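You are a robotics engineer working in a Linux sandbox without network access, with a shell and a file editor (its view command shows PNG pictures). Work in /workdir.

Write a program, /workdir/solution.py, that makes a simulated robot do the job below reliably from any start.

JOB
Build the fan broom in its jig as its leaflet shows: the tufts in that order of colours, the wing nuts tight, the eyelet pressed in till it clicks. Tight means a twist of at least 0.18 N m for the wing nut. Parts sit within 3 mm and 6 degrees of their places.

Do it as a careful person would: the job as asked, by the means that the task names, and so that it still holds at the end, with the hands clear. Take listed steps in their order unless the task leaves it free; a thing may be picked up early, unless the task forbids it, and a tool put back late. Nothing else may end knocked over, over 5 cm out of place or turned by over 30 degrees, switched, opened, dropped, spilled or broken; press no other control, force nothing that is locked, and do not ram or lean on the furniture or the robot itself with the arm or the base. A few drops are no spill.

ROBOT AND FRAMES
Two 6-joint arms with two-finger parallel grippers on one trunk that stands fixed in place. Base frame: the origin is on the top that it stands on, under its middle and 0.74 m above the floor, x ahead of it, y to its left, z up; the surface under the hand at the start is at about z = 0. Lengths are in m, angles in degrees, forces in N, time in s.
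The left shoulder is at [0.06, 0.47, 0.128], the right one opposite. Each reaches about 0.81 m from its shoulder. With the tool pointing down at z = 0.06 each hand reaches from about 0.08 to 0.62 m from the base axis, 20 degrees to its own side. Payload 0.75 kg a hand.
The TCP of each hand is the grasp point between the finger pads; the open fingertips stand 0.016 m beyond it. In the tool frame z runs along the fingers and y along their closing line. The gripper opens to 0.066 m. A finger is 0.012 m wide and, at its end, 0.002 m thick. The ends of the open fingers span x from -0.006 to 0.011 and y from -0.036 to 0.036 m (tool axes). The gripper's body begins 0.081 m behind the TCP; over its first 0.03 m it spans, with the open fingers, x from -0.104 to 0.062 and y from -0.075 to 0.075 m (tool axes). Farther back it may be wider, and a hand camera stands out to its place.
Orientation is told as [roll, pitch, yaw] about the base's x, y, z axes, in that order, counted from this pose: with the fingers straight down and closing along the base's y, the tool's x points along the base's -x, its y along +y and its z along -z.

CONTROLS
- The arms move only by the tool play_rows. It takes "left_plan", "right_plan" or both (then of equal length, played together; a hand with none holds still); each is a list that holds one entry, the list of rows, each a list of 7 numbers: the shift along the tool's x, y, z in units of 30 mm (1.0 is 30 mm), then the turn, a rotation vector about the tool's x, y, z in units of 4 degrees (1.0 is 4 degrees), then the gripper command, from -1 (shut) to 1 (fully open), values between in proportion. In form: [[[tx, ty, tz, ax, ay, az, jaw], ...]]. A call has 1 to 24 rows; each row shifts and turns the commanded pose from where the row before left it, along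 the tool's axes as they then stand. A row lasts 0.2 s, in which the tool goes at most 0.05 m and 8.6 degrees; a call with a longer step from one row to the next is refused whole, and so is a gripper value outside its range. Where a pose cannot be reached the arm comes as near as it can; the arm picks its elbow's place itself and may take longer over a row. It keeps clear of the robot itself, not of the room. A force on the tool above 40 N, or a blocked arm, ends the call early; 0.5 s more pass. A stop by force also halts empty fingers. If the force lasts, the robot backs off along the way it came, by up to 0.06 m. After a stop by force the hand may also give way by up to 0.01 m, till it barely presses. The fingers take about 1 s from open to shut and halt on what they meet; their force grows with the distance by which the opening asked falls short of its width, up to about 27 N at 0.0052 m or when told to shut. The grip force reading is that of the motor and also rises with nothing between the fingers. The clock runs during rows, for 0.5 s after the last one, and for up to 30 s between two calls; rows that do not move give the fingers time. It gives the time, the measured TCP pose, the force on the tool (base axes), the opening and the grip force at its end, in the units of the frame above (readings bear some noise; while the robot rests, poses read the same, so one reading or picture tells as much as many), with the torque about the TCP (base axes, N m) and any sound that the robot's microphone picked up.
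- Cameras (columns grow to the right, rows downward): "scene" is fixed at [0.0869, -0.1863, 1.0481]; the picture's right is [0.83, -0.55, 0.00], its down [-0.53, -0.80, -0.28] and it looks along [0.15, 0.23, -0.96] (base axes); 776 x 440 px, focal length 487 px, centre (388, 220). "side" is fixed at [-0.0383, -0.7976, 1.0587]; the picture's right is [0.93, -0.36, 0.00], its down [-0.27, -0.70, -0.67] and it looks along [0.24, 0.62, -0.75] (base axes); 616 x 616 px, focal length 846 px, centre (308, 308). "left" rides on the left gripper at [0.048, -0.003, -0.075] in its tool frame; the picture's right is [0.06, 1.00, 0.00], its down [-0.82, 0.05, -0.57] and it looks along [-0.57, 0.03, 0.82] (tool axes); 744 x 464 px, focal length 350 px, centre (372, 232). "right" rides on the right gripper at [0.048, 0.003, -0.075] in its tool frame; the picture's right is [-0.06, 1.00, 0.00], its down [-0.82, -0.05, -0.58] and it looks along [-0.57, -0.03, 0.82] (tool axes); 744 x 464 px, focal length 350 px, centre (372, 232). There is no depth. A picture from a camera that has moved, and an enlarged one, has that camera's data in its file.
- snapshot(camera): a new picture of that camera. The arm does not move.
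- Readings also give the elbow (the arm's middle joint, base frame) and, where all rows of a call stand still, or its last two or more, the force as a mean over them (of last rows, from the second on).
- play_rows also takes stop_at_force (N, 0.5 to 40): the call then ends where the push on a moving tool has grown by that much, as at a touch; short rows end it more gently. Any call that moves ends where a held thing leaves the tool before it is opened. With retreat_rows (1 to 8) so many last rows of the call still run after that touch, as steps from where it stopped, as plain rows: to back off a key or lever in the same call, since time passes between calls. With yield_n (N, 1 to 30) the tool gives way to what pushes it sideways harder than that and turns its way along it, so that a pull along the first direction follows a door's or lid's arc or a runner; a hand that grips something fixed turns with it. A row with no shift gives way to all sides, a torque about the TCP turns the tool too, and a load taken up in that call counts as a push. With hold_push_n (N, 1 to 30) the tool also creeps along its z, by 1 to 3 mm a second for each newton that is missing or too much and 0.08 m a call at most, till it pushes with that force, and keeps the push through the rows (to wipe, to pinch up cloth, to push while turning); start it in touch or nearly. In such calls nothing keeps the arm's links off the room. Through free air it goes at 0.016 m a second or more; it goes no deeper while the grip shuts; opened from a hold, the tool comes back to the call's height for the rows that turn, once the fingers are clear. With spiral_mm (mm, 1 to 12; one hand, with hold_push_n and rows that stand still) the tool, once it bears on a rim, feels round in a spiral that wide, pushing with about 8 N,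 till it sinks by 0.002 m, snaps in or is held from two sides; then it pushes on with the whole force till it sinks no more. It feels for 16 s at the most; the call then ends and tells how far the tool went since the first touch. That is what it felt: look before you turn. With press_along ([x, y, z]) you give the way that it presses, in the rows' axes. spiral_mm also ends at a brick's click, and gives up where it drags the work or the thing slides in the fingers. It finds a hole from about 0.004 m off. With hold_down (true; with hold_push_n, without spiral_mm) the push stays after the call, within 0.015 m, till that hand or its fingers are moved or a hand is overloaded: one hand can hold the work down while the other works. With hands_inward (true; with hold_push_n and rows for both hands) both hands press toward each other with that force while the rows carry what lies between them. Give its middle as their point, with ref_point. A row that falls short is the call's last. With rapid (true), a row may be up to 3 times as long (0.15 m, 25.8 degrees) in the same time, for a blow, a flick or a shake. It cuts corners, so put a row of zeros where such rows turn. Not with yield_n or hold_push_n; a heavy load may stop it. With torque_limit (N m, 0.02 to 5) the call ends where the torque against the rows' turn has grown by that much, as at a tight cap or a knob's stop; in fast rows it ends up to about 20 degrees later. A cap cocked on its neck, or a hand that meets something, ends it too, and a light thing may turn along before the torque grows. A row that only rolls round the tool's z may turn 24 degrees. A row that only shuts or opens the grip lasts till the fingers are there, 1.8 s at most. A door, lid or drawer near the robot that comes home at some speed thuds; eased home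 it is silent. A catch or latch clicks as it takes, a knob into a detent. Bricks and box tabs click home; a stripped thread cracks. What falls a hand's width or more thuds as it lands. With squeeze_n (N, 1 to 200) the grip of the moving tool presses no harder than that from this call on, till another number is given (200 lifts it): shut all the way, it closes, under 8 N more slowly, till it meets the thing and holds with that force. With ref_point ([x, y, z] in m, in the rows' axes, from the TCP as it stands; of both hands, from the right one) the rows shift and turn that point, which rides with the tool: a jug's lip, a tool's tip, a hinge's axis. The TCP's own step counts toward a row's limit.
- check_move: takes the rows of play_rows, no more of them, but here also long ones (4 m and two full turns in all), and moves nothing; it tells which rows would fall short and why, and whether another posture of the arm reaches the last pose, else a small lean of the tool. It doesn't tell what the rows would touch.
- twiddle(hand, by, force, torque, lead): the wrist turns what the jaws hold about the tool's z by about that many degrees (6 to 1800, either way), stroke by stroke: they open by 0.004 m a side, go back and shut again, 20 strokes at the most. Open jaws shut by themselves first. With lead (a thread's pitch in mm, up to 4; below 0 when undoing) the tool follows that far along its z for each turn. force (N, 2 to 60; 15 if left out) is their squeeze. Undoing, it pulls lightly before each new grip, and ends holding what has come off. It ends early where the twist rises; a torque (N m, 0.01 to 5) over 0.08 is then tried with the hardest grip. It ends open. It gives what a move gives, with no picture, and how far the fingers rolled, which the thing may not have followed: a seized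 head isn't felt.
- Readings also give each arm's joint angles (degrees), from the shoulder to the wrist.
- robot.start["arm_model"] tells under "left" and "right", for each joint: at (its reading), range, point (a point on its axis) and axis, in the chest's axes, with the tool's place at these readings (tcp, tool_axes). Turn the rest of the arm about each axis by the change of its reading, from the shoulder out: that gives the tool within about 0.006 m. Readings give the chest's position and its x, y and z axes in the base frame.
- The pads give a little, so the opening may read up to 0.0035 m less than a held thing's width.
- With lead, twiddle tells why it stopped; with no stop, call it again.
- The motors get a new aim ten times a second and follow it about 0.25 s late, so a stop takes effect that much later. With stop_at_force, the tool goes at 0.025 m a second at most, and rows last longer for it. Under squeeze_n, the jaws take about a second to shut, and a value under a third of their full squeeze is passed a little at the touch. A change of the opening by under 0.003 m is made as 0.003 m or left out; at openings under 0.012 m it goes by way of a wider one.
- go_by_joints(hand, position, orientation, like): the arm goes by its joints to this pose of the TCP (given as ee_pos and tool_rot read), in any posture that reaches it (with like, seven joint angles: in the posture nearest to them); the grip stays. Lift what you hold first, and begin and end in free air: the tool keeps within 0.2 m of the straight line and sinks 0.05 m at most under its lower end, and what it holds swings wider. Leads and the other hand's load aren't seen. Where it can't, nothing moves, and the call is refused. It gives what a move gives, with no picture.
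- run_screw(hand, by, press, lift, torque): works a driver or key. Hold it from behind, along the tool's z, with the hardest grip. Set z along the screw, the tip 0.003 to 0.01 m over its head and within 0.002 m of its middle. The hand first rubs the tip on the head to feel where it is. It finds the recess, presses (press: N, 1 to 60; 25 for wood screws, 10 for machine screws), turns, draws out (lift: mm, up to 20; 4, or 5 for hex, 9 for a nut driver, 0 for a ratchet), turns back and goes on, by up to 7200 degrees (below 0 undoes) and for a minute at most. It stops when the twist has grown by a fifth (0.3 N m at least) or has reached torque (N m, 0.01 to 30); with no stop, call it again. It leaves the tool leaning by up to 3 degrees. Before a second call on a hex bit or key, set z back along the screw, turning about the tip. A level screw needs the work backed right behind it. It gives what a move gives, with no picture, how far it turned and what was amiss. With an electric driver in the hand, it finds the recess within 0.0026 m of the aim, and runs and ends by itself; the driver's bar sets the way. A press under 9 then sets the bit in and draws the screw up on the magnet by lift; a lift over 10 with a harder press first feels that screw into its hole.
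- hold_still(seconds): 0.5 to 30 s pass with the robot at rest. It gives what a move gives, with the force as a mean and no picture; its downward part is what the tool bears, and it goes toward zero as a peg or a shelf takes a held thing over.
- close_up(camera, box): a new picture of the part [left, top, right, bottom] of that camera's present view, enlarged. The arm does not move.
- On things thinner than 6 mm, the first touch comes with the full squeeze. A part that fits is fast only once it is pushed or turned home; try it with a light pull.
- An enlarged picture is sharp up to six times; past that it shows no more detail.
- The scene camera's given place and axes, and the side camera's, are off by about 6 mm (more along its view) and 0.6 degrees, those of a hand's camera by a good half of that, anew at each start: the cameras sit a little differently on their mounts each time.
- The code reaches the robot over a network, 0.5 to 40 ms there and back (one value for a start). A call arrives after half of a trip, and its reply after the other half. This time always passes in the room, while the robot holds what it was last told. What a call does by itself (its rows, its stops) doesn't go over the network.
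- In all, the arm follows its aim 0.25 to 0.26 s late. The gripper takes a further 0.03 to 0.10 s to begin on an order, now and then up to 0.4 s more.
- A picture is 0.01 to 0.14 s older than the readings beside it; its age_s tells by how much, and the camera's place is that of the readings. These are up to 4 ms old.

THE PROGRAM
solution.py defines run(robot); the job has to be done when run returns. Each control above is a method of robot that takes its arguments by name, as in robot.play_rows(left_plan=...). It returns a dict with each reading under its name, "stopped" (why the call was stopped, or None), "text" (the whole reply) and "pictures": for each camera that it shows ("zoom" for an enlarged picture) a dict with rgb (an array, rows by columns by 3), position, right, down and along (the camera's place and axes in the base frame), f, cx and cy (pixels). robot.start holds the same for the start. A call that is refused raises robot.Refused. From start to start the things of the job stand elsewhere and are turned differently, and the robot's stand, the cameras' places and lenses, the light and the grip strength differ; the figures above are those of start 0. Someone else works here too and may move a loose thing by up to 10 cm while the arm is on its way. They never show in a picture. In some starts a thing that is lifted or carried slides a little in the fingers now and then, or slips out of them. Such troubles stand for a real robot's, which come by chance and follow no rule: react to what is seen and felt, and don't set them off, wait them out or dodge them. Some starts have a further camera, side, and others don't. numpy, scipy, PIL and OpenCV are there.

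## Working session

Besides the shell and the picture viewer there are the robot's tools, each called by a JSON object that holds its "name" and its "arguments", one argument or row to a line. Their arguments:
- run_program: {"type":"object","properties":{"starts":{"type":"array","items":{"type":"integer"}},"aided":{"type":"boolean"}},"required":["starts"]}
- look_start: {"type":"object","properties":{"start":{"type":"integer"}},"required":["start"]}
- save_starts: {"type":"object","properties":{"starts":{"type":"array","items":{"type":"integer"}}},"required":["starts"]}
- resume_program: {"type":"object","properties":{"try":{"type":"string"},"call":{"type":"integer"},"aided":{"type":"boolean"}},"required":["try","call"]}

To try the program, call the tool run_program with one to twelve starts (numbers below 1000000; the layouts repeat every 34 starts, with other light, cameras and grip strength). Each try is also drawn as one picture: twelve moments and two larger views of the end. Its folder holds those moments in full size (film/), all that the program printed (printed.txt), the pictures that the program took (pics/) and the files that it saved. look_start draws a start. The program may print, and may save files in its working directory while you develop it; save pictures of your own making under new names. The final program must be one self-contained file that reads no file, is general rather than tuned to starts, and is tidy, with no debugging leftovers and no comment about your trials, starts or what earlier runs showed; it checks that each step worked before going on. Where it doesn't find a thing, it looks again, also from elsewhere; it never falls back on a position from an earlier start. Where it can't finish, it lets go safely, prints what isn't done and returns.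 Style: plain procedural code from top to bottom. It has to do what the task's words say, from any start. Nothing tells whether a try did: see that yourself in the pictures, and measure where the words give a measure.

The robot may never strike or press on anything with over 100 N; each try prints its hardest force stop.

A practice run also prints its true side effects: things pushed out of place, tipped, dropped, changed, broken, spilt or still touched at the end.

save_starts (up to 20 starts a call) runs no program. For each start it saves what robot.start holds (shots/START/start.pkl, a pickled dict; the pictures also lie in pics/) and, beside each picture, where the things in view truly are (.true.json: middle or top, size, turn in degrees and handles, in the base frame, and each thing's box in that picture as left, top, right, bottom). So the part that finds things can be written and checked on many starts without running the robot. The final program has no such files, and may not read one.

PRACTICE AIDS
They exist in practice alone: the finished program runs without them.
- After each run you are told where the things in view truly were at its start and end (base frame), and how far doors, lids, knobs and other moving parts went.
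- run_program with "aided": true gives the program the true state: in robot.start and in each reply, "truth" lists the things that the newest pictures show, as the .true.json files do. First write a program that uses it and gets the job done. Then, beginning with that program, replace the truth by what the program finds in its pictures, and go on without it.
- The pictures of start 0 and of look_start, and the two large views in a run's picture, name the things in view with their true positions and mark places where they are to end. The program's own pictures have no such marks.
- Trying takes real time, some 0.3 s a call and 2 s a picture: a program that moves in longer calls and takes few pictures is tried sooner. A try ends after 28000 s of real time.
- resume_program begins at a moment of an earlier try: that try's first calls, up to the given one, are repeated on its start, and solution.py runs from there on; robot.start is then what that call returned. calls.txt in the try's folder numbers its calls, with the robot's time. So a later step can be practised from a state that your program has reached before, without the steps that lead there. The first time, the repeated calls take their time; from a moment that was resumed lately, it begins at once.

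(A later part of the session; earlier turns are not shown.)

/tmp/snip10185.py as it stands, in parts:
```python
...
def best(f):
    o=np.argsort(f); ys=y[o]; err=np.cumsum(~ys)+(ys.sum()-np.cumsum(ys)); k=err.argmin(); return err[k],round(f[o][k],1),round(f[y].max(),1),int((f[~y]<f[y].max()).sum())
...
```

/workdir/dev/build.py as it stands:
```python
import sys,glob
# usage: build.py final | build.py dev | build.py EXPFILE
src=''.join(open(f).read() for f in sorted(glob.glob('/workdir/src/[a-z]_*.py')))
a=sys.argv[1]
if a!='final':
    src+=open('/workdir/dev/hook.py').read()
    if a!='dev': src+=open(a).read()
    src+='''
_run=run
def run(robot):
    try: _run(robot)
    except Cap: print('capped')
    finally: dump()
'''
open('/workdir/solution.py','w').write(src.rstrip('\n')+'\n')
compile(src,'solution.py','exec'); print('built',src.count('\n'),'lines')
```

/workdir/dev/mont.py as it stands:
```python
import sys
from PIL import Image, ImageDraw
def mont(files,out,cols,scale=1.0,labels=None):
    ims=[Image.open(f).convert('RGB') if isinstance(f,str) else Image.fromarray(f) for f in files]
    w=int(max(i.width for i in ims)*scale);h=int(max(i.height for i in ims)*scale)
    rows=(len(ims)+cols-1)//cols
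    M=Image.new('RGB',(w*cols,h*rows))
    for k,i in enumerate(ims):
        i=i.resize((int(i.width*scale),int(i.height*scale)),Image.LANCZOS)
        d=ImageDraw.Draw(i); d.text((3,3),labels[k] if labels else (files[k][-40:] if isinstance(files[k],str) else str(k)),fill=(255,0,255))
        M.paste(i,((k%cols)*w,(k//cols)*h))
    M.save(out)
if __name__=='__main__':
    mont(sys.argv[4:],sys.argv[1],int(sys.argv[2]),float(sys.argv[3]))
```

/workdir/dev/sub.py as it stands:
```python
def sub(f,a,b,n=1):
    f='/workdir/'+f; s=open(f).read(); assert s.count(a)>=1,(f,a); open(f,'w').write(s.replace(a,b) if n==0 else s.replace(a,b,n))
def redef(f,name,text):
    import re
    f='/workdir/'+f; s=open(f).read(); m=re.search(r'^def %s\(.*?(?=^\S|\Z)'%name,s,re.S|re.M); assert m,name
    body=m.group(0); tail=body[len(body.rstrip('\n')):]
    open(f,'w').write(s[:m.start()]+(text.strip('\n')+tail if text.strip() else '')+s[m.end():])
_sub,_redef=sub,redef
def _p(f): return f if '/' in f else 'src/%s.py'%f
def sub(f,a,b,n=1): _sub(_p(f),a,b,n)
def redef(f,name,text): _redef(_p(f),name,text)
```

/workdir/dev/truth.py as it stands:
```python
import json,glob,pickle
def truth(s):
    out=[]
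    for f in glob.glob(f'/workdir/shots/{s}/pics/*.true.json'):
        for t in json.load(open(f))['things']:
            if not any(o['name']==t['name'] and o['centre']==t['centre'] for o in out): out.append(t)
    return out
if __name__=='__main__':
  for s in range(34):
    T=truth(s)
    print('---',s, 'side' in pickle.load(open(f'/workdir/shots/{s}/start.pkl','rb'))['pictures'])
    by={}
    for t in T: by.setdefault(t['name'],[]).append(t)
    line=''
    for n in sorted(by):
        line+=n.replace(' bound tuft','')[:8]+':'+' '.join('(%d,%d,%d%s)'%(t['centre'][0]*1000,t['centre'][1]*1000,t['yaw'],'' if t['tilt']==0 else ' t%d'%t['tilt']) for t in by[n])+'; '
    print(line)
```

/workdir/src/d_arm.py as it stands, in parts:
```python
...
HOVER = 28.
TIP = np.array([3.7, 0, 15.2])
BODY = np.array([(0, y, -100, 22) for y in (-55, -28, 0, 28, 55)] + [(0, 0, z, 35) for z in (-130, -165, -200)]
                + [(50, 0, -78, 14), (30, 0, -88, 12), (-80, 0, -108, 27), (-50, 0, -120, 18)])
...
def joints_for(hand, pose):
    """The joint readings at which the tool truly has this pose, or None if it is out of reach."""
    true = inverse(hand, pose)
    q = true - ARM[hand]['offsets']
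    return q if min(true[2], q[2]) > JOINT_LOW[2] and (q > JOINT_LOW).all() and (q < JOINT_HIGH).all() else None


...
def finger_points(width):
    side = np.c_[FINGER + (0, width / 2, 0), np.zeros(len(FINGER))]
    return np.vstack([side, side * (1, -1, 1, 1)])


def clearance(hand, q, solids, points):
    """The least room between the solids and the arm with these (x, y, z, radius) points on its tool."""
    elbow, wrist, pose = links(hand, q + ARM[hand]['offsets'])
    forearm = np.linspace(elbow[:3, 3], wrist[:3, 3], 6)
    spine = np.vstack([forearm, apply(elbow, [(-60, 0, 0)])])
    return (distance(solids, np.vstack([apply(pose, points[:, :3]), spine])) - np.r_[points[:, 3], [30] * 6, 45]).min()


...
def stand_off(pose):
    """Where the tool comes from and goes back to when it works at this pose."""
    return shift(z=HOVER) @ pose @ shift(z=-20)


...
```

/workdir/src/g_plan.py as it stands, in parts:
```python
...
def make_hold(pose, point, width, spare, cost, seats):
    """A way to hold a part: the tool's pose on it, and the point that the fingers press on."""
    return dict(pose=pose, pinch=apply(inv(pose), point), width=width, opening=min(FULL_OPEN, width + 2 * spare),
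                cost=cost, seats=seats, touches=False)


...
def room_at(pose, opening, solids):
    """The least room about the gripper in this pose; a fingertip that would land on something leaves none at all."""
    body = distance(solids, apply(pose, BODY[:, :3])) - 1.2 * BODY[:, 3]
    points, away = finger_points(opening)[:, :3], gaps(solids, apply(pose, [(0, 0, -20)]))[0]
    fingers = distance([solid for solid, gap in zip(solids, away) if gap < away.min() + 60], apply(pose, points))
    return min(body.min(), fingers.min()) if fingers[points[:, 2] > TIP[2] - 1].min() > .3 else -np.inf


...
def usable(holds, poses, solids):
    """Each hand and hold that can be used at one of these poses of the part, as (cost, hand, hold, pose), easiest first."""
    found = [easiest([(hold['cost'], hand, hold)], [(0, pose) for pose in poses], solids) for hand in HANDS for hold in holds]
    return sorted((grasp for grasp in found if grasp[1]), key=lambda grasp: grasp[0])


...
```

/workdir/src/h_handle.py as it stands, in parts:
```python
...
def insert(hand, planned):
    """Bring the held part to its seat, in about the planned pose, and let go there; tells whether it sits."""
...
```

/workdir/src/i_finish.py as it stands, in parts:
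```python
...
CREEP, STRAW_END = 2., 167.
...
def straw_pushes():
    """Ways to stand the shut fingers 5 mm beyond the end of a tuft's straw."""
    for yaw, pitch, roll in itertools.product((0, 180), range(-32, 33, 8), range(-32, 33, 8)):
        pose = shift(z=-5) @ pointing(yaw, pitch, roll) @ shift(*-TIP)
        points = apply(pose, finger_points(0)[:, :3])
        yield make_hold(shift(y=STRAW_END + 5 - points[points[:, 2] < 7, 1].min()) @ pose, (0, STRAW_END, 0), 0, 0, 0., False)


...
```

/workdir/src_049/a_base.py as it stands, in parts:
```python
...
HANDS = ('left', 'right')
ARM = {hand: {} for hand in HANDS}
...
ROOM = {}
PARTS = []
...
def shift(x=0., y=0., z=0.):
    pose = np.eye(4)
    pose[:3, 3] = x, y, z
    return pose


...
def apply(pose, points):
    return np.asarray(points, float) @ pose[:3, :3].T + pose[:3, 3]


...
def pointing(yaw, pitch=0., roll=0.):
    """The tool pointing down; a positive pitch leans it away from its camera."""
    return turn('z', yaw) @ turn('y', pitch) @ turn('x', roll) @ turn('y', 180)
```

```bash
cd /workdir; cat src/f_search.py; sed -n 150,200p dev/hook.py
```

```text
# ---------------------------------------------------------------- recognising the parts

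SHAPES = {'clamp': clamp_solids, 'washer': washer_solids, 'nut': nut_solids, 'eyelet': eyelet_solids}
MIDDLE = {'tuft': (0, 31, 0), 'clamp': (0, 101, 4.5), 'washer': (0, 0, 1.3), 'nut': (0, 0, 10), 'eyelet': (0, 0, 14)}
METAL = ('washer', 'nut', 'eyelet')
# The ways a part can rest on a level face, each with the span of headings over which it looks different.
RESTS = {'tuft': [(shift(0, -31, 7), 360)], 'clamp': [(shift(0, -101), 360)], 'washer': [(np.eye(4), 1)],
         'nut': [(np.eye(4), 180), *((shift(0, 10, 7) @ turn('x', 90) @ turn('z', rolled), 360) for rolled in (0, -16, 16)),
                 (shift(z=5.9) @ turn('x', 115) @ shift(z=-10), 360)],
         'eyelet': [(np.eye(4), 1), (shift(0, 14, 11.5) @ turn('x', 90), 360), (shift(z=21) @ turn('x', 180), 1)]}


def make_part(kind, colour=None, seat=None):
    solids = tuft_solids(colour) if kind == 'tuft' else SHAPES[kind]()
    model = make_model(solids, *{'tuft': (2, DULL, .5), 'clamp': (3, DULL)}.get(kind, [1]))
    pieces = {'tuft': [corners for corners, _ in solids], 'clamp': arc(73, 129, 54, 0, 9, 4)}.get(kind, [model['corners']])
    return dict(kind=kind, colour=colour, solids=solids, model=model, pieces=pieces, seat=seat,
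                pose=None, last=None, done=False, fast=kind not in ('nut', 'eyelet'), off=0., pushes=0, moves=0)


def middle_of(part, pose=None):
    return apply(part['pose'] if pose is None else pose, MIDDLE[part['kind']])


def alike(part, pose):
    """The poses in which the part looks the same as in this one."""
    step = {'washer': 15, 'eyelet': 15, 'nut': 180}.get(part['kind'], 360)
    return [pose @ turn('z', angle) for angle in range(0, 360, step)]


def hulls(parts):
    return [faces(apply(part['pose'], piece)) for part in parts if part['pose'] is not None for piece in part['pieces']]


def seated(kind):
    return [part for part in PARTS if part['done'] and part['kind'] == kind]


def floors(point, radius):
    """The heights of the level faces within this radius of a point, the highest first."""
    stock = [solid for solid in ROOM['fittings'] if solid_top(solid) > HANDLE_TOP - 1] + hulls(seated('tuft'))
    levels = (CLAMP_TOP, hulls(seated('clamp'))), (HANDLE_TOP + 2.5, stock), (12, ROOM['fittings'])
    return [z for z, solids in levels if solids and distance(solids, np.array([(*point[:2], z - 3)]))[0] < radius] + [0]


def floor_of(part, pose):
    """The height of the face that the part lies on in this pose."""
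    lowest = apply(pose, part['model']['corners'])[:, 2].min()
    return min(floors(middle_of(part, pose), 7), key=lambda floor: abs(floor - lowest))


def is_by_straw(point):
    """Whether a point is at the straw of a seated tuft, whose tips are easily taken for metal."""
    return any(norm(apply(part['pose'], (0, 145, 0))[:2] - point[:2]) < 55 for part in seated('tuft'))


def is_open_floor(point, floor):
    """Whether a part at this point can lie on this floor: on the topmost one there, or under the straw."""
    return floor in floors(point, 7)[:1 + is_by_straw(point)]


def solid_top(solid):
    return -solid[solid[:, 2].argmax(), 3]


def without_twins(pic, part):
    """The picture without the seated parts that have this part's colour."""
    colour = part['solids'][0][1]
    return without(pic, [apply(other['pose'], corners) for other in PARTS if other['done']
                         for corners, material in other['solids'] if material == colour], 2)


def on_level(pic, pixels, height):
    """Where the rays through these pixels meet the level plane at this height."""
    rays = np.c_[(pixels - pic['centre']) / pic['f'], np.ones(len(pixels))] @ pic['pose'][:3, :3].T
    return pic['pose'][:3, 3] + rays * (height - pic['pose'][2, 3]) / rays[:, 2:]


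def edge_field(rgb, seen, softness):
    """Each cell's edge as a complex number: up to 1 long, at twice the angle of the edge's normal."""
    down, across = np.gradient(np.log(cv2.GaussianBlur(rgb, (0, 0), .6) + 12), axis=(0, 1))
    field = ((across + 1j * down) ** 2).sum(2)
    return field / (np.abs(field) + softness ** 2) * cv2.erode(seen.astype(np.uint8), np.ones((3, 3)))


def standouts(pic, area, height):
    """Small grey things with edges in many directions, the plainest first."""
    rgb, seen, places = top_view(pic, area, height, 2)
    field = edge_field(rgb, seen, .08) * likeness(cv2.GaussianBlur(rgb, (0, 0), 1), STEEL, .12)
    size, real, imaginary = (cv2.GaussianBlur(np.float32(a), (0, 0), 4) for a in (np.abs(field), field.real, field.imag))
    score = size - np.hypot(real, imaginary)
    peaks = (score == cv2.dilate(score, np.ones((13, 13)))) & (score > .08)
    return places[peaks][np.argsort(-score[peaks])]


def match_outline(pic, model, poses, middle, radius, extent, cell):
    """For each pose, the best match of the model's outline with the picture, shifted by up to the radius, as (score, pose)."""
    steps, half, whole = round(radius / cell), round(extent / cell), dict(pic, free=np.ones_like(pic['free']))
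    area = np.repeat(middle[:2], 2) + np.tile((-steps - half, steps + half + .5), 2) * cell
    field, size = edge_field(*top_view(pic, area, middle[2], cell)[:2], .04), 2 * steps + 1
    for pose in poses:
        shown, normals, _ = outline(model, whole, pose)
        if len(shown) > 10:
            pixels = project(pic, model['points'][shown], pose)[0]
            at, ahead = ((on_level(pic, p, middle[2]) - middle) @ (1, 1j, 0) / cell for p in (pixels, pixels + normals[:, ::-1] * (1, -1)))
            columns, rows = (np.clip(a.round(), -half, half).astype(int) + half for a in (at.real, at.imag))
            weights = -np.exp(-2j * np.angle(ahead - at)) / len(shown)
            score = sum((field[v:v + size, u:u + size] * w).real for u, v, w in zip(columns, rows, weights))
            v, u = np.unravel_index(score.argmax(), score.shape)
            yield score[v, u], shift((u - steps) * cell, (v - steps) * cell) @ pose


def spot_metal(pic, part, point, radius, levels=()):
    """The best match of a metal part near this point in each of its rests, on its floor or at these levels, as (score, pose)."""
    for floor, (rest, span) in itertools.product(levels or floors(point, radius + 12), RESTS[part['kind']]):
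        middle = on_level(pic, project(pic, point[None])[0], floor + 8)[0]
        poses = (flat(*middle[:2], yaw, floor) @ rest for yaw in range(0, span, 10))
        matches = match_outline(pic, part['model'], poses, middle, radius, 28, .5 if pic['camera'] in HANDS else 1)
        yield max((match for match in matches if levels or is_open_floor(middle_of(part, match[1]), floor)),
                  key=lambda match: match[0], default=(0., None))


def spot_coloured(pic, part, area, floor=0):
    """Matches of a tuft's binding or of the clamp by their colour, as (score, pose), the best first."""
    colour, rest, cell = part['solids'][0][1], RESTS[part['kind']][0][0], 2.5
    coloured = [corners for corners, material in part['solids'] if material == colour]
    radius = norm(apply(rest, np.vstack(coloured))[:, :2], axis=1).max() + 14
    rgb, seen, places = top_view(pic, np.add(area, np.array([-1, 1, -1, 1]) * radius), floor + 8, cell)

    def stencil(yaw):
        inner = paint(coloured, turn('z', yaw) @ rest, radius, cell)
        around = cv2.dilate(inner, np.ones((9, 9))) - cv2.dilate(inner, np.ones((3, 3)))
        inner = cv2.erode(inner, np.ones((2, 2)))
        return [inner / inner.sum() - around / around.sum()]

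    score, yaws = best_matches([np.where(seen, likeness(rgb, colour, .17), .35)], stencil, range(0, 360, 5))
    score *= ((places[..., :2] >= area[::2]) & (places[..., :2] <= area[1::2])).all(2)
    while score.max() > .35:
        peak = np.unravel_index(score.argmax(), score.shape)
        yield score[peak], facing([pic], part, flat(*places[peak][:2], yaws[peak], floor) @ rest)
        score[norm(places - places[peak], axis=2) < radius] = 0


def straw_at(pic, pose):
    """How much the picture looks like straw, in colour and grain, where a tuft in this pose has its straw."""
    x, y = np.meshgrid(np.arange(-12, 12.1, .75), np.arange(64, 110, 1.5))
    pixels = project(pic, np.stack([x, y, np.full(x.shape, 3.)], -1), pose)[0]
    seen = cv2.erode(in_view(pic, pixels).astype(np.uint8), np.ones((3, 3))) > 0
    if (seen & (np.abs(x) < 4)).sum() < 30:
        return .6
    rgb = sample(pic['rgb'], np.clip(pixels, -9, 9999))
    along, across = np.minimum(np.abs(np.gradient(np.log(rgb.mean(2) + 12))), .15)
    return 20 * (across - along)[seen].mean() + likeness(rgb, STRAW, .08)[seen & (np.abs(x) < 4)].mean()


def fit_part(pic, part, guess, doubt, tilt=1., height=2.5):
    """A part's pose fitted to the picture, and the share of its outline that fits."""
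    middle = middle_of(part, guess)
    reaches = np.array((2, 1.2, .6, .3, 0)) * doubt * pic['f'] / project(pic, middle)[1]
    doubts = doubt, doubt, height, tilt, tilt, 2 * doubt
    pose, share, count = fit_model(part['model'], pic, guess, doubts, reaches, shift(*middle))[:3]
    return pose, share * (count > 20)


def guesses_near(pic, part, middle, floor, radius):
    """Poses, if any, in which a part on this floor would look as the picture does about this point."""
    if part['kind'] in METAL:
        return [pose for score, pose in spot_metal(pic, part, middle, radius, [floor]) if score > .25]
    area = np.repeat(middle[:2], 2) + np.tile((-radius, radius), 2)
    return [pose for _, pose in itertools.islice(spot_coloured(without_twins(pic, part), part, area, floor), 1)]


def facing(pics, part, pose, margin=0.):
    """The pose, or the same binding with the straw at its other end if the pictures show that by such a margin."""
    flipped = pose @ flat(0, 62, 180)
    return flipped if part['kind'] == 'tuft' and sum(straw_at(pic, flipped) - straw_at(pic, pose) for pic in pics) > margin else pose


def fit_coloured(pic, part, guess, **doubts):
    """The pose of a tuft or the clamp that lies about where it is guessed, or None."""
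    middle, rest = middle_of(part, guess), RESTS[part['kind']][0][0]
    floor = middle[2] - middle_of(part, rest)[2]
    guesses = [shift(*middle_of(part, spot)) @ turn('z', wrap(heading(spot) - heading(guess), 180 if part['kind'] == 'tuft' else 360))
               @ shift(*-middle) @ guess for spot in guesses_near(pic, part, middle, floor, 20)]
    pose, share = max((fit_part(pic, part, pose, 4, **doubts) for pose in guesses + [guess]), key=lambda fit: fit[1])
    return facing([pic], part, pose, .3 * (floor > 8)) if share > .5 else None


def fit_both(pics, part, pose):
    """A part's pose in any attitude, fitted to pictures from different sides, and the share of its outline that fits."""
    points = part['model']['points'][::7]
    for doubt in (5, 3, 1.5):
        fits = [fit_part(pic, part, pose, doubt, 2 * doubt, doubt) for pic in pics]

        def misfit(vector):
            return np.ravel([(project(pic, points, pose @ twist(vector))[0] - project(pic, points, fit)[0]) * share / pic['f']
                             for pic, (fit, share) in zip(pics, fits)])

        pose = pose @ twist(least_squares(misfit, np.zeros(6), max_nfev=6).x)
    return pose, np.mean([fit_part(pic, part, pose, .7, .5, .5)[1] for pic in pics])


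def fit_fallen(pics, part):
    """The pose of a part that may lie on something, at any height and lean, near where it was taken to lie; or None."""
    middle, radius = middle_of(part), 20 if part['kind'] in METAL else 60
    guesses = [pose for pic in pics for floor in (0, 12, 23, 34, 45) for pose in guesses_near(pic, part, middle, floor, radius)]
    pose, share = max((fit_both(pics, part, guess) for guess in [part['pose']] + guesses), key=lambda fit: fit[1])
    if part['kind'] == 'tuft':
        pose = facing(pics, part, pose @ turn('y', np.degrees(np.arctan2(pose[2, 0], pose[2, 2]))))
    return pose if share > .45 else None


def levelled(part, pose):
    """The pose with the height and lean of the rest that it is near, if it is near one."""
    floor = floor_of(part, pose)
    for (rest, _), same in itertools.product(RESTS[part['kind']], alike(part, pose)):
        place = same @ inv(rest)
        if place[2, 2] > .991 and -8 < place[2, 3] - floor < 6:
            return flat(*(middle_of(part, pose)[:2]), heading(place), floor) @ rest
    return pose


def is_dark(pic, part, pose):
    """Whether the part is much darker than what lies around it, as the eyelet is."""
    corners, middle = apply(pose, part['model']['corners']), middle_of(part, pose)
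    inner, outer = (sample(pic['rgb'], project(pic, points[None])[0]).mean(2)
                    for points in (middle + (corners - middle) * .8, np.c_[circle(32, middle[:2], 32), np.zeros(32)]))
    return np.median(inner) < .5 * np.median(outer)


def recognise(pic, point, radius, parts):
    """Which of these metal parts is near this point, as (score, kind, pose); a score under 1 means none."""
    best = (0., None, None)
    for kind, part in {part['kind']: part for part in parts}.items():
        matches = list(spot_metal(pic, part, point, radius))
        top = max(score for score, _ in matches)
        for score, pose in matches:
            if score > max(.3, top - .15) and is_dark(pic, part, pose) == (kind == 'eyelet'):
                pose, share = fit_part(pic, part, pose, 2)
                best = max(best, (top + share - .15 * (kind == 'washer'), kind, pose), key=lambda match: match[0])
    return best


# ---------------------------------------------------------------- searching the table

def table_cells():
    """Points of the table top where a part can lie."""
    x, y = np.meshgrid(np.arange(-90, ROOM['jig'][0, 3] + 380, 20.), ROOM['jig'][1, 3] + np.arange(-535, 710, 20.))
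    cells = np.c_[x.ravel(), y.ravel(), np.full(x.size, 9.)]
    reached = np.min([norm(cells[:, :2] - shoulder(hand)[:2], axis=1) for hand in HANDS], 0) < 740
    return cells[reached & (distance(ROOM['tall'], cells) > 0)]


def in_sight(lens, points, solids):
    """Which points the camera sees well, from above and past these solids."""
    pixels, depth = project(lens, points)
    rays = lens['pose'][:3, 3] - points
    good = in_view(lens, pixels) & (depth > 20) & (norm(rays[:, :2], axis=1) < 1.2 * rays[:, 2])
    for share in (0, .05, .12, .25, .5):
        good[good] = distance(solids, points[good] + rays[good] * share) > 0
    return good


def scan(camera, cells):
    """Take a picture and enter the missing parts that it shows among these cells."""
    pic = take(camera)
    screens = ROOM['tall'] + [faces(arm_hull(hand)) for hand in HANDS if hand != camera]
    shown = in_sight(pic, cells, screens)
    if not shown.any():
        return
    area = np.c_[cells[shown, :2].min(0) - 15, cells[shown, :2].max(0) + 15].ravel()

    def is_new(point):
        known = hulls(part for part in PARTS if not part['done'])
        return (norm(cells[:, :2] - point[:2], axis=1).min() < 25 and in_sight(pic, point[None], screens)[0]
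                and (not known or distance(known, point[None])[0] > 2))

    def is_mistaken(point, kind):
        return sum(norm(point[:2] - place[:2]) < 12 for what, place in ROOM['mistakes'] if what == kind) > (camera in HANDS)

    def enter(score, kind, pose):
        for part in missing(kind)[:1]:
            middle = middle_of(part, pose)
            if score > 1.05 + .25 * is_by_straw(middle) and is_new(middle) and (score > 1.5 or not is_mistaken(middle, kind)):
                part['pose'] = levelled(part, pose)

    for part in sorted(missing('clamp', 'tuft'), key=lambda part: part['kind']):
        spots = ((pose, middle_of(part, pose)) for score, pose in spot_coloured(without_twins(pic, part), part, area) if score > .5)
        part['pose'] = next((pose for pose, middle in spots if is_new(middle) and not is_mistaken(middle, part['kind'])), None)
    closes, doubtful = [], []
    for point in list(filter(is_new, standouts(pic, area, 9)))[:40]:
        if missing(*METAL) and is_new(point):
            around = point + prism(circle(32, corners=4), 0, 0)
            if not any(is_framed(close, project(close, around)[0]).all() for close in closes):
                closes.append(without_twins(take_close(camera, around, 8), missing(*METAL)[0]))
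            close = max(closes, key=lambda close: is_framed(close, project(close, around)[0]).sum())
            doubtful.append(recognise(close, point, 14, missing(*METAL)))
            if doubtful[-1][0] > 1.4:
                enter(*doubtful.pop())
    for match in sorted(doubtful, key=lambda match: -match[0]):
        enter(*match)


def missing(*kinds):
    return [part for part in PARTS if part['pose'] is None and part['kind'] in kinds]


def sweep(cells, height):
    """Bring a hand's camera over these cells, view by view; gives that hand each time."""
    views = []
    for hand in HANDS:
        lens = dict(CAMERA[hand], pose=ARM[hand]['mount'], free=CAMERA[hand]['free'].copy())
        hide_fingers(lens, np.eye(4), FULL_OPEN)
        lens['free'] = cv2.erode(lens['free'], np.ones((61, 61)), borderValue=0)
        for angle, radius, turned, pitch in itertools.product(range(-60, 125, 15), (220, 320, 420, 500), (0, 90, -90), (0, 22)):
            pose = flat(*shoulder(hand)[:2], angle * SIGN[hand], height) @ shift(radius) @ pointing(turned, pitch)
            if is_free(hand, pose, 25):
                views.append((hand, pose, in_sight(dict(lens, pose=pose @ ARM[hand]['mount']), cells, ROOM['tall'])))
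    left, chosen = np.ones(len(cells), bool), []
    while views:
        hand, pose, seen = max(views, key=lambda view: (view[2] & left).sum())
        if (seen & left).sum() < 4:
            break
        left &= ~seen
        chosen.append((hand, pose))
    for hand in sorted(HANDS, key=lambda hand: (hand == 'left') != bool(missing('tuft'))):
        for pose in [pose for who, pose in chosen if who == hand]:
            ARM[hand]['jaw'] = FULL_OPEN
            take_turn(hand)
            travel(hand, pose)
            yield hand


def cameras(near):
    """Ever new views of the table as (camera, cells): around a point first, then from the fixed cameras, then all over."""
    cells = table_cells()
    if near is not None:
        around = cells[norm(cells[:, :2] - near[:2], axis=1) < 135]
        yield from ((hand, around) for hand in sweep(around, 170))
    cells = cells[distance(ROOM['low'][1:], cells) > 0]
    for hand in HANDS:
        park(hand)
    yield from ((camera, cells) for camera in ROOM['fixed'])
    yield from ((hand, cells) for hand in sweep(cells, 260))


def search(parts, near=None):
    """Look till these parts are found."""
    for camera, cells in cameras(near):
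        scan(camera, cells)
        if all(part['pose'] is not None for part in parts):
            return True
    ROOM['mistakes'] = []
    return False


    if _TRIES[k]>CAP_TRIES+5*(part['kind']=='nut') or _time.time()-_T0>CAP_REAL: say('CAP TROUBLE capped'); raise Cap()
    return _advance(part)
CAP_TRIES,CAP_REAL=6,7500
```

```bash
cd /workdir; cat > /tmp/e1.py <<'E'
import sys; sys.path.insert(0,'/workdir/dev')
from sub import sub, redef
sub('i_finish','''    for yaw, pitch, roll in itertools.product((0, 180), range(-32, 33, 8), range(-32, 33, 8)):
        pose = shift(z=-5) @ pointing(yaw, pitch, roll) @ shift(*-TIP)
        points = apply(pose, finger_points(0)[:, :3])
        yield make_hold(shift(y=STRAW_END + 5 - points[points[:, 2] < 7, 1].min()) @ pose, (0, STRAW_END, 0), 0, 0, 0., False)
''','''    fingers = finger_points(0)[:, :3]
    for yaw, pitch, roll in itertools.product((0, 180), range(-32, 33, 8), range(-32, 33, 8)):
        pose = shift(z=-5) @ pointing(yaw, pitch, roll) @ shift(*-TIP)
        ends = apply(pose, fingers[fingers[:, 2] > TIP[2] - 10])
        yield make_hold(shift(y=STRAW_END + 5 - ends[:, 1].min()) @ pose, (0, STRAW_END, 0), 0, 0, max(0, 20 * pose[1, 2]), False)
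''')
E
python3 /tmp/e1.py; cat > /tmp/a.py <<'E'
import pickle
for st in (71,76,85,97):
    d='/workdir/runs/051_start%d'%st
    A,R,CAM,P=pickle.load(open(d+'/state.pkl','rb'))
    ARM.update(A); ROOM.update(R); PARTS[:]=P
    globals()['is_allowed']=lambda h,q:True
    import sys
    for k in range(7):
        part=P[k]
        crept = ROOM['jig'] @ part['seat'] @ shift(y=7)
        u=usable(list(straw_pushes()), [crept], ROOM['fittings'])
        for c,h,push,_ in u[:1]: print(st,k,len(u),round(c,1),h,apply(push['pose'],TIP).round(1),push['pose'][:3,2].round(2))
E
python3 dev/build.py dev; dev/py < /tmp/a.py; cat dev/py; head -30 dev/lib.py
```

```text
built 2396 lines
71 0 167 0.2 left [  0.  177.8  -5. ] [ 0.  0. -1.]
71 1 190 0.3 left [  0.  177.8  -5. ] [ 0.  0. -1.]
71 2 142 0.4 left [  0.  177.8  -5. ] [ 0.  0. -1.]
71 3 210 0.2 left [  0.  177.8  -5. ] [ 0.  0. -1.]
71 4 96 0.8 left [  0.  177.8  -5. ] [ 0.14  0.   -0.99]
71 5 224 0.3 left [  0.  177.8  -5. ] [ 0.  0. -1.]
76 0 161 0.3 left [  0.  177.8  -5. ] [ 0.  0. -1.]
76 1 188 0.3 left [  0.  177.8  -5. ] [ 0.  0. -1.]
76 2 137 0.3 left [  0.  177.8  -5. ] [ 0.  0. -1.]
76 3 209 0.3 left [  0.  177.8  -5. ] [ 0.  0. -1.]
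76 4 94 0.5 left [  0.  177.8  -5. ] [ 0.  0. -1.]
76 5 226 0.3 left [  0.  177.8  -5. ] [ 0.  0. -1.]
76 6 56 1.4 left [  0.  177.8  -5. ] [ 0.28  0.   -0.96]
85 0 148 0.3 left [  0.  177.8  -5. ] [ 0.  0. -1.]
85 1 178 0.3 left [  0.  177.8  -5. ] [ 0.  0. -1.]
85 2 114 0.4 left [  0.  177.8  -5. ] [ 0.  0. -1.]
85 3 203 0.3 left [  0.  177.8  -5. ] [ 0.  0. -1.]
85 4 71 0.6 left [  0.  177.8  -5. ] [ 0.14  0.   -0.99]
85 5 229 0.3 left [  0.  177.8  -5. ] [ 0.  0. -1.]
85 6 38 2.6 left [  0.  177.8  -5. ] [ 0.41  0.   -0.91]
97 0 141 0.2 left [  0.  177.8  -5. ] [ 0.  0. -1.]
97 1 145 0.3 left [  0.  177.8  -5. ] [ 0.  0. -1.]
97 2 122 0.4 left [  0.  177.8  -5. ] [ 0.  0. -1.]
97 3 149 0.2 left [  0.  177.8  -5. ] [ 0.  0. -1.]
97 4 87 0.6 left [  0.  177.8  -5. ] [ 0.14  0.   -0.99]
97 5 159 0.2 left [  0.  177.8  -5. ] [-0.  0. -1.]
97 6 42 2.7 left [  0.  177.8  -5. ] [ 0.28  0.   -0.96]
#!/bin/bash
# run a snippet with lib loaded
cd /workdir/dev; (echo "import sys; sys.path.insert(0,'/workdir/dev')"; echo "exec(open('/workdir/dev/lib.py').read())"; cat) > /tmp/snip$$.py; OMP_NUM_THREADS=1 python3 /tmp/snip$$.py "$@"
import glob,sys,pickle,time,os
sys.path.insert(0,'/workdir/dev')
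for _f in sorted(glob.glob('/workdir/src/[a-y]_*.py')): exec(compile(open(_f).read(),_f,'exec'))
from mont import mont
from truth import truth
np.set_printoptions(precision=2,suppress=True,linewidth=200)
def start(s): return pickle.load(open(f'/workdir/shots/{s}/start.pkl','rb'))
def u8(a): return np.clip(a,0,255).astype(np.uint8)
def overlay(pic,model,pose,s=2,im=None,col=(0,255,0),edges=None):
    if im is None: im=cv2.resize(u8(pic['rgb']),None,fx=s,fy=s,interpolation=cv2.INTER_CUBIC)
    P=model['points'][(edges or outline)(model,pic,pose)[0]]
    for u,v in project(pic,P,pose)[0]: cv2.circle(im,(int(u*s*16)-8,int(v*s*16)-8),16,col,-1,cv2.LINE_AA,4)
    return im
def true_jig(s):
    T=truth(s); w=[t for t in T if t['name']=='broom stock']
    c=w[0]['centre'] if w else {14:(.335,-.075),19:(.335,-.025)}[s]
    return flat(c[0]*1000,c[1]*1000-15,0)
def rundir(n): return glob.glob(f'/workdir/runs/{n:03d}_*')[0] if isinstance(n,int) else '/workdir/runs/%03d_start%d'%n
def loadlog(n):
    L=pickle.load(open(rundir(n)+'/log.pkl','rb'))
    for l in L: l['raw']['rgb']=cv2.imdecode(l['raw']['rgb'],1)
    return L
def loadstate(n):
    a,r,c,p=pickle.load(open(rundir(n)+'/state.pkl','rb')); ARM.update(a); ROOM.update(r); CAMERA.update(c); PARTS[:]=p
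    for q in PARTS: q.update({k:v for k,v in make_part(q['kind'],q['colour']).items() if k in('solids','model','pieces')})
    ROOM['model']=make_model(jig_solids(),3)
def repic(l):
    if l['arm']: ARM[l['camera']].update(l['arm'])
    CAMERA.setdefault(l['camera'],dict(pose=l['pose']))['gains']=l['gains']
    pic=prepare(l['camera'],l['raw']); pic['pose']=l['pose']
```

```bash
cd /workdir; cat > /tmp/a.py <<'E'
import pickle
d='/workdir/runs/051_start71'
A,R,CAM,P=pickle.load(open(d+'/state.pkl','rb'))
ARM.update(A); ROOM.update(R); PARTS[:]=P
print(R['leaflet'], R['jig'])
crept = ROOM['jig'] @ P[6]['seat'] @ shift(y=7)
out=[]
for h in HANDS:
  for push in straw_pushes():
    pose=crept@push['pose']
    J=[joints_for(h,s) for s in (pose, shift(z=HOVER) @ pose, stand_off(pose))]
    if any(j is None for j in J): continue
    points = np.vstack([BODY, finger_points(0)])
    out.append((clearance(h,J[0],ROOM['tall'],points),h,push['pose'][:3,2].round(2),push['pose'][:3,1].round(2),room_at(pose,0,ROOM['fittings']),J[0].round()))
for o in sorted(out,key=lambda o:-o[0])[:12]: print(o)
E
dev/py < /tmp/a.py; cat src/e_calib.py
```

```text
[[  1.    -0.07   0.   174.  ]
 [  0.07   1.     0.    10.  ]
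 [  0.     0.     1.     0.  ]
 [  0.     0.     0.     1.  ]] [[   1.     -0.      0.    334.7 ]
 [   0.      1.      0.   -136.58]
 [   0.      0.      1.      0.  ]
 [   0.      0.      0.      1.  ]]
(np.float64(1.3805802043689823), 'left', array([ 0.48,  0.41, -0.77]), array([ 0.22, -0.91, -0.34]), np.float64(17.16201837733622), array([  52.,   37.,   82.,  -44.,   46., -127.]))
(np.float64(1.3078827983335515), 'left', array([ 0.51,  0.28, -0.82]), array([ 0.15, -0.96, -0.23]), np.float64(22.53855997404736), array([  49.,   34.,   86.,  -36.,   38., -135.]))
(np.float64(1.220379394132351), 'left', array([ 0.48,  0.41, -0.77]), array([-0.22,  0.91,  0.34]), np.float64(19.655565565280767), array([ 51.,  37.,  80., -43.,  47.,  52.]))
(np.float64(1.2171910528698717), 'left', array([ 0.51,  0.28, -0.82]), array([-0.15,  0.96,  0.23]), np.float64(23.397202403486602), array([ 49.,  35.,  83., -35.,  39.,  44.]))
(np.float64(1.0148546195654404), 'left', array([ 0.39,  0.28, -0.88]), array([ 0.11, -0.96, -0.25]), np.float64(23.86110514921174), array([  48.,   37.,   77.,  -26.,   49., -147.]))
(np.float64(0.9234061725619895), 'left', array([ 0.45,  0.53, -0.72]), array([ 0.28, -0.85, -0.45]), np.float64(11.370685078286716), array([  54.,   41.,   78.,  -50.,   55., -122.]))
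(np.float64(0.9171584718004624), 'left', array([ 0.39,  0.28, -0.88]), array([-0.11,  0.96,  0.25]), np.float64(23.718747324135208), array([ 48.,  38.,  74., -25.,  50.,  32.]))
(np.float64(0.7730631980285807), 'left', array([ 0.52,  0.14, -0.84]), array([ 0.07, -0.99, -0.12]), np.float64(26.802246647862773), array([  45.,   32.,   88.,  -23.,   31., -148.]))
(np.float64(0.7238211014634999), 'left', array([ 0.52,  0.14, -0.84]), array([-0.07,  0.99,  0.12]), np.float64(27.09895470665549), array([ 45.,  33.,  86., -22.,  33.,  31.]))
(np.float64(0.7153796157205079), 'left', array([ 0.26,  0.28, -0.92]), array([ 0.08, -0.96, -0.26]), np.float64(24.49062956873884), array([  47.,   41.,   66.,  -20.,   61., -155.]))
(np.float64(0.6648287783759201), 'left', array([ 0.37,  0.41, -0.83]), array([ 0.17, -0.91, -0.37]), np.float64(18.853209474184837), array([  51.,   40.,   74.,  -35.,   55., -139.]))
(np.float64(0.6283559590547654), 'left', array([ 0.45,  0.53, -0.72]), array([-0.28,  0.85,  0.45]), np.float64(16.881845426312026), array([ 54.,  41.,  75., -49.,  55.,  57.]))
# ---------------------------------------------------------------- cameras and calibration

JIG_MIDDLE = shift(0, 83, 33)
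SHEET = shift(z=5) @ turn('y', 30)
SHEET_CORNERS = np.array([(0, -210, 0), (0, 210, 0), (0, 210, 297), (0, -210, 297)], float)


def hide(pic, pose, corners, margin=0):
    """Leave out the part of the picture that this convex body covers."""
    pixels, depth = project(pic, corners, pose)
    if depth.min() > 3:
        hull = cv2.convexHull(np.clip(pixels, -3e4, 3e4).astype(np.int32))
        cv2.fillConvexPoly(pic['free'], hull, 0)
        cv2.polylines(pic['free'], [hull], True, 0, 2 * margin + 1)


def without(pic, bodies, margin):
    """The picture without what these convex bodies, and so many mm around them, cover."""
    pic = dict(pic, free=pic['free'].copy())
    for corners in bodies:
        hide(pic, np.eye(4), corners, round(margin * pic['f'] / norm(corners.mean(0) - pic['pose'][:3, 3])))
    return pic


def hide_fingers(pic, pose, width):
    for side in (1, -1):
        for corners in (np.vstack([FINGER_TIP, FINGER_NECK, FINGER_ROOT[4:] * (.7, .7, 1)]), FINGER_ROOT,
                        block(-25, 22, 5, 75, -80, -55)):
            hide(pic, pose, (corners + (0, width / 2, 0)) * (1, side, 1), 4)


def prepare(camera, raw):
    """A picture with the best known pose of its camera."""
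    pic = dict(lens_of(camera, raw), rgb=np.asarray(raw['rgb'], np.float32) * CAMERA[camera]['gains'], pose=eye(camera))
    if camera in HANDS:
        pic['tool'] = tool(camera)
        hide_fingers(pic, pic['tool'], ARM[camera]['width'])
    return pic


def eye(camera):
    """The camera's present pose."""
    return tool(camera) @ ARM[camera]['mount'] if camera in HANDS else CAMERA[camera]['pose']


def take(camera, box=None):
    """A new picture. An arm at rest may still creep, so its readings are renewed first."""
    if camera in HANDS:
        call('hold_still', seconds=.5)
    reply = call('snapshot', camera=camera) if box is None else call('close_up', camera=camera, box=box)
    return prepare(camera, next(iter(reply['pictures'].values())))


def take_close(camera, points, margin):
    """An enlarged picture of these points and the margin around them."""
    lens = dict(CAMERA[camera], pose=eye(camera))
    pixels, depth = project(lens, points)
    size = np.array(lens['free'].shape[::-1], float)
    share = np.clip(((np.ptp(pixels, axis=0) + 2 * margin * lens['f'] / max(depth.min(), 20)) / size).max(), .25, 1)
    corner = np.clip((pixels.min(0) + pixels.max(0) - size * share) / 2, 0, size * (1 - share))
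    return take(camera, np.r_[corner, corner + size * share].round().astype(int).tolist() if share < .9 else None)


def line_edges(model, pic, pose):
    """Like outline, for a model that is only a list of lines, with the same step of colour across each."""
    pixels = project(pic, model['points'], pose)[0]
    along = project(pic, model['points'] + .1 * model['tangents'], pose)[0] - pixels
    keep = np.flatnonzero(in_view(pic, pixels))
    normals = along[:, ::-1] * (1, -1) / (norm(along, axis=1)[:, None] + 1e-9)
    return keep, normals[keep], np.tile(model['step'], (len(keep), 1))


def line_model(lines, count, step):
    shares = np.linspace(.1, .9, count)[:, None]
    return dict(points=np.vstack([a + (b - a) * shares for a, b in lines]), step=step, rough=0.,
                tangents=np.vstack([np.tile((b - a) / norm(b - a), (count, 1)) for a, b in lines]))


def find_mount(hand):
    """Where the camera sits, from the outline of the open fingers."""
    lines = []
    for side in (1, -1):
        tip, neck = ((corners + (0, ARM[hand]['width'] / 2, 0)) * (1, side, 1) for corners in (FINGER_TIP, FINGER_NECK))
        lines += [line[::side] for line in ((neck[2], tip[2]), (tip[1], tip[0]), (tip[0], neck[0]))]
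    pic = take(hand)
    pic['free'][:] = 1
    pose, share = fit_model(line_model(lines, 16, (0, 0, -.6)), pic, pic['tool'], (4, 4, 5, .4, .4, .4),
                            (40, 25, 12, 6, 3), edges=line_edges)[:2]
    if share > .75:
        ARM[hand]['mount'] = inv(pose) @ pic['pose']
    return share > .75


def calibrate():
    """Fit the joints' offsets and the jig's place to all views of the jig."""
    def misfit(x):
        ROOM['jig'], ARM['left']['offsets'], ARM['right']['offsets'] = flat(*x[:3]), x[3:9], x[9:]
        rows = [(x - ROOM['first fit']) / (15, 15, 2, *[2, .7, .7, 2, 2, 2] * 2)]
        for hand, q, seen, spread in ROOM['views']:
            camera = forward(hand, q + ARM[hand]['offsets']) @ ARM[hand]['mount']
            rows.append(untwist(inv(ROOM['jig'] @ JIG_MIDDLE) @ camera @ seen @ JIG_MIDDLE) / spread)
        return np.concatenate(rows)

    ROOM['fit'] = least_squares(misfit, ROOM['fit'], loss='soft_l1', f_scale=2., max_nfev=12).x
    misfit(ROOM['fit'])
    lay_out_room()


def bearing(hand, point):
    return np.degrees(np.arctan2(point[1] - shoulder(hand)[1], point[0] - shoulder(hand)[0]))


def is_free(hand, pose, room=15):
    q = joints_for(hand, pose)
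    return q is not None and clearance(hand, q, ROOM['tall'] + ROOM['low'], bulk(hand)) > room


def view_pose(hand, point, range_, yaws, pitches):
    """The first free pose of the tool from which its camera has the point ahead of the fingers, at that range."""
    ray = np.array([0, -.23, 1])
    ahead, outward = apply(ARM[hand]['mount'], ray / norm(ray) * range_), flat(*point[:2], bearing(hand, point), point[2])
    poses = (outward @ turn('y', -leaning) @ pointing(yaw, pitch) @ shift(*-ahead)
             for leaning in (0, 10, 20, 30) for pitch in pitches for yaw in yaws)
    return next((pose for pose in poses if is_free(hand, pose)), None)


def look_from(hand, point, range_, turned, pitches=(0, 15, 30)):
    """Bring the hand's camera to see a point, with the hand turned by about so much; tells whether it can."""
    pose = view_pose(hand, point, range_, turned * np.array([1, .8, 1.3, .5, 1.6]), pitches)
    if pose is not None:
        take_turn(hand)
        ARM[hand]['jaw'] = FULL_OPEN
        travel(hand, pose)
    return pose is not None


def views_of(point, range_, turns, count):
    """Bring a camera to see a point from so many sides, one after the other; gives its hand each time."""
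    hands = sorted(HANDS, key=lambda hand: norm(point[:2] - shoulder(hand)[:2]) + 200 * is_parked(hand))
    return itertools.islice((hand for hand in hands for turned in turns if look_from(hand, point, range_, turned)), count)


def find_jig(pic):
    """The jig's pose in a picture of the whole table, or None."""
    guess, score = spot_jig(pic, (0, 800, -500, 500), range(-180, 180, 6))
    pic['free'] &= cv2.erode((pic['rgb'].max(2) > 60).astype(np.uint8), np.ones((3, 3)))
    reaches = (25, 18, 12, 7, 4, 3) if pic['camera'] in HANDS else (8, 5, 3, 2)
    doubt = (15, 15, 15, 4, 4, 5) if pic['camera'] in HANDS else (15, 15, 10, 1, 1, 5)
    pose, share, count = fit_model(ROOM['model'], pic, guess, doubt, reaches)[:3]
    return pose if score > .15 and share > .5 and count > 100 else None


def find_leaflet(pics):
    """Where the leaflet stands beside the jig: its white sheet is brighter than all around it."""
    rim = line_model(list(zip(SHEET_CORNERS, np.roll(SHEET_CORNERS, -1, 0))), 20, (0, 0, .25))
    inward = np.cross((1, 0, 0), rim['tangents']) * 5
    poses = np.array([flat(x, y, yaw) for x in range(150, 240, 4) for y in range(-80, 280, 6) for yaw in range(-8, 9, 2)])
    score = np.zeros(len(poses))
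    for pic in pics:
        light, sides = np.log(cv2.blur(pic['rgb'].min(2), (3, 3)) + 12), []
        for points in (rim['points'] + inward, rim['points'] - inward):
            moved = np.einsum('nij,kj->nki', poses, np.c_[apply(SHEET, points), np.ones(len(points))])[..., :3]
            pixels, depth = project(pic, moved, ROOM['jig'])
            sides.append(np.where(in_view(pic, pixels) & (depth > 20), sample(light, np.clip(pixels, -9, 9999)), np.nan))
        score += np.nansum(np.clip(sides[0] - sides[1], -.1, .25) * (sides[0] > np.median(light) - .3), 1)
    return poses[score.argmax()] if score.max() > 4 else None


def look_at_jig(hand, range_, turned, pitches):
    if not look_from(hand, apply(ROOM['jig'], [0, 70, 30]), range_, turned, pitches):
        return
    pic = take(hand)
    if any(view[0] == hand for view in ROOM['views']):
        seen, share, _, spread = fit_model(ROOM['model'], pic, ROOM['jig'], (15, 15, 15, 4, 4, 4), (25, 14, 7, 4, 3))[:4]
    else:
        seen, share, spread = find_jig(dict(pic, free=pic['free'].copy())), 1., np.zeros(6)
    if seen is not None and share > .6:
        ROOM['views'].append((hand, ARM[hand]['q'], inv(pic['pose']) @ seen, np.hypot(3 * spread, [.5] * 3 + [.12] * 3)))
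        calibrate()


def set_up(robot):
    """Find the jig and the leaflet, and learn how far the arms and their cameras are off."""
    ROOM.update(robot=robot, views=[], heard='', mistakes=[], misses=[], play=np.zeros(6), model=make_model(jig_solids(), 3), jig=flat(360, -90, 0), leaflet=shift(150, 95))
    lay_out_room()
    for hand in HANDS:
        pose = read_pose(robot.start, hand)
        mount = inv(pose) @ given_pose(robot.start['pictures'][hand])
        ARM[hand].update({'q': inverse(hand, pose), 'sent': pose, 'offsets': np.zeros(6), 'mount': mount,
                          'joints': robot.start[hand + '_joint angles'], 'jaw': FULL_OPEN, 'width': FULL_OPEN,
                          'load': np.zeros((0, 4)), 'part': None})
    for camera, raw in robot.start['pictures'].items():
        CAMERA[camera] = dict(lens_of(camera, raw), gains=white_balance(raw), pose=given_pose(raw))
    for hand in HANDS:
        resync(hand)
        park(hand)
        for angle in (0, 40, -40, 80):
            if angle:
                slide(hand, tool(hand) @ turn('z', angle))
            if find_mount(hand):
                break
        else:
            raise Trouble(f'the {hand} fingers were not recognised')
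    ROOM['fixed'] = [camera for camera in robot.start['pictures'] if camera not in HANDS]
    pics = {camera: take(camera) for camera in ROOM['fixed']}
    seen = {camera: find_jig(pic) for camera, pic in pics.items()}
    seen = {camera: pose for camera, pose in seen.items() if pose is not None}
    for pose in list(seen.values())[:1]:
        ROOM['jig'] = flat(*pose[:2, 3], heading(pose))
    ROOM['fit'] = ROOM['first fit'] = np.r_[ROOM['jig'][:2, 3], heading(ROOM['jig']), np.zeros(12)]
    pics = [dict(pics[camera], pose=ROOM['jig'] @ inv(pose) @ pics[camera]['pose']) for camera, pose in seen.items()]
    leaflet = find_leaflet(pics)
    ROOM['leaflet'] = ROOM['leaflet'] if leaflet is None else leaflet
    lay_out_room()
    for hand in HANDS:
        for view in ((300, 0, (5, -5, -15)), (200, 80, (0, 15, 30)), (200, -80, (0, 15, 30)), (190, 0, (15, 0, -10))):
            look_at_jig(hand, *view)
        if sum(view[0] == hand for view in ROOM['views']) < 2:
            raise Trouble(f'the {hand} camera did not find the jig')
        park(hand)
    for camera, pose in seen.items():
        CAMERA[camera]['pose'] = ROOM['jig'] @ inv(pose) @ CAMERA[camera]['pose']
```

```bash
cd /workdir; cat > /tmp/e1.py <<'E'
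import sys; sys.path.insert(0,'/workdir/dev')
from sub import sub, redef
sub('i_finish','''    for yaw, pitch, roll in itertools.product((0, 180), range(-32, 33, 8), range(-32, 33, 8)):
        pose = shift(z=-5) @ pointing(yaw, pitch, roll) @ shift(*-TIP)
        ends = apply(pose, fingers[fingers[:, 2] > TIP[2] - 10])
        yield make_hold(shift(y=STRAW_END + 5 - ends[:, 1].min()) @ pose, (0, STRAW_END, 0), 0, 0, max(0, 20 * pose[1, 2]), False)
''','''    for aside, yaw, pitch, roll in itertools.product((0, -11, 11), (0, 180), range(-32, 33, 8), range(-32, 33, 8)):
        pose = shift(aside, 0, -5) @ pointing(yaw, pitch, roll) @ shift(*-TIP)
        nearest = apply(pose, fingers[fingers[:, 2] > TIP[2] - 10])[:, 1].min()
        cost = abs(aside) / 4 + max(0, 20 * pose[1, 2])
        yield make_hold(shift(y=STRAW_END + 5 - nearest) @ pose, (0, STRAW_END, 0), 0, 0, cost, False)
''')
sub('g_plan','''    ROOM['plan cost'] = best[0]
''','')
E
python3 /tmp/e1.py; cat > /tmp/a.py <<'E'
import pickle
for st in (71,76):
    d='/workdir/runs/051_start%d'%st
    A,R,CAM,P=pickle.load(open(d+'/state.pkl','rb'))
    ARM.update(A); ROOM.update(R); PARTS[:]=P
    globals()['is_allowed']=lambda h,q:True
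    for k in (4,6):
      for off in (3,7):
        part=P[k]
        crept = ROOM['jig'] @ part['seat'] @ shift(y=off)
        t=time.time(); u=usable(list(straw_pushes()), [crept], ROOM['fittings'])
        for c,h,push,_ in u[:1]: print(st,k,off,len(u),round(c,1),h,apply(push['pose'],TIP).round(1),push['pose'][:3,2].round(2),round(time.time()-t,1))
E
dev/py < /tmp/a.py; python3 dev/build.py dev
```

```text
71 4 3 290 0.8 left [  0.  177.8  -5. ] [ 0.14  0.   -0.99] 0.3
71 4 7 287 0.8 left [  0.  177.8  -5. ] [ 0.14  0.   -0.99] 0.3
71 6 3 55 6.2 left [-11.  177.8  -5. ] [ 0.14  0.   -0.99] 0.2
71 6 7 55 6.3 left [-11.  177.8  -5. ] [ 0.28  0.   -0.96] 0.2
76 4 3 287 0.5 left [  0.  177.8  -5. ] [ 0.  0. -1.] 0.5
76 4 7 281 0.5 left [  0.  177.8  -5. ] [ 0.  0. -1.] 0.3
76 6 3 166 1.4 left [  0.  177.8  -5. ] [ 0.28  0.   -0.96] 0.2
76 6 7 164 1.4 left [  0.  177.8  -5. ] [ 0.28  0.   -0.96] 0.3
built 2396 lines
```

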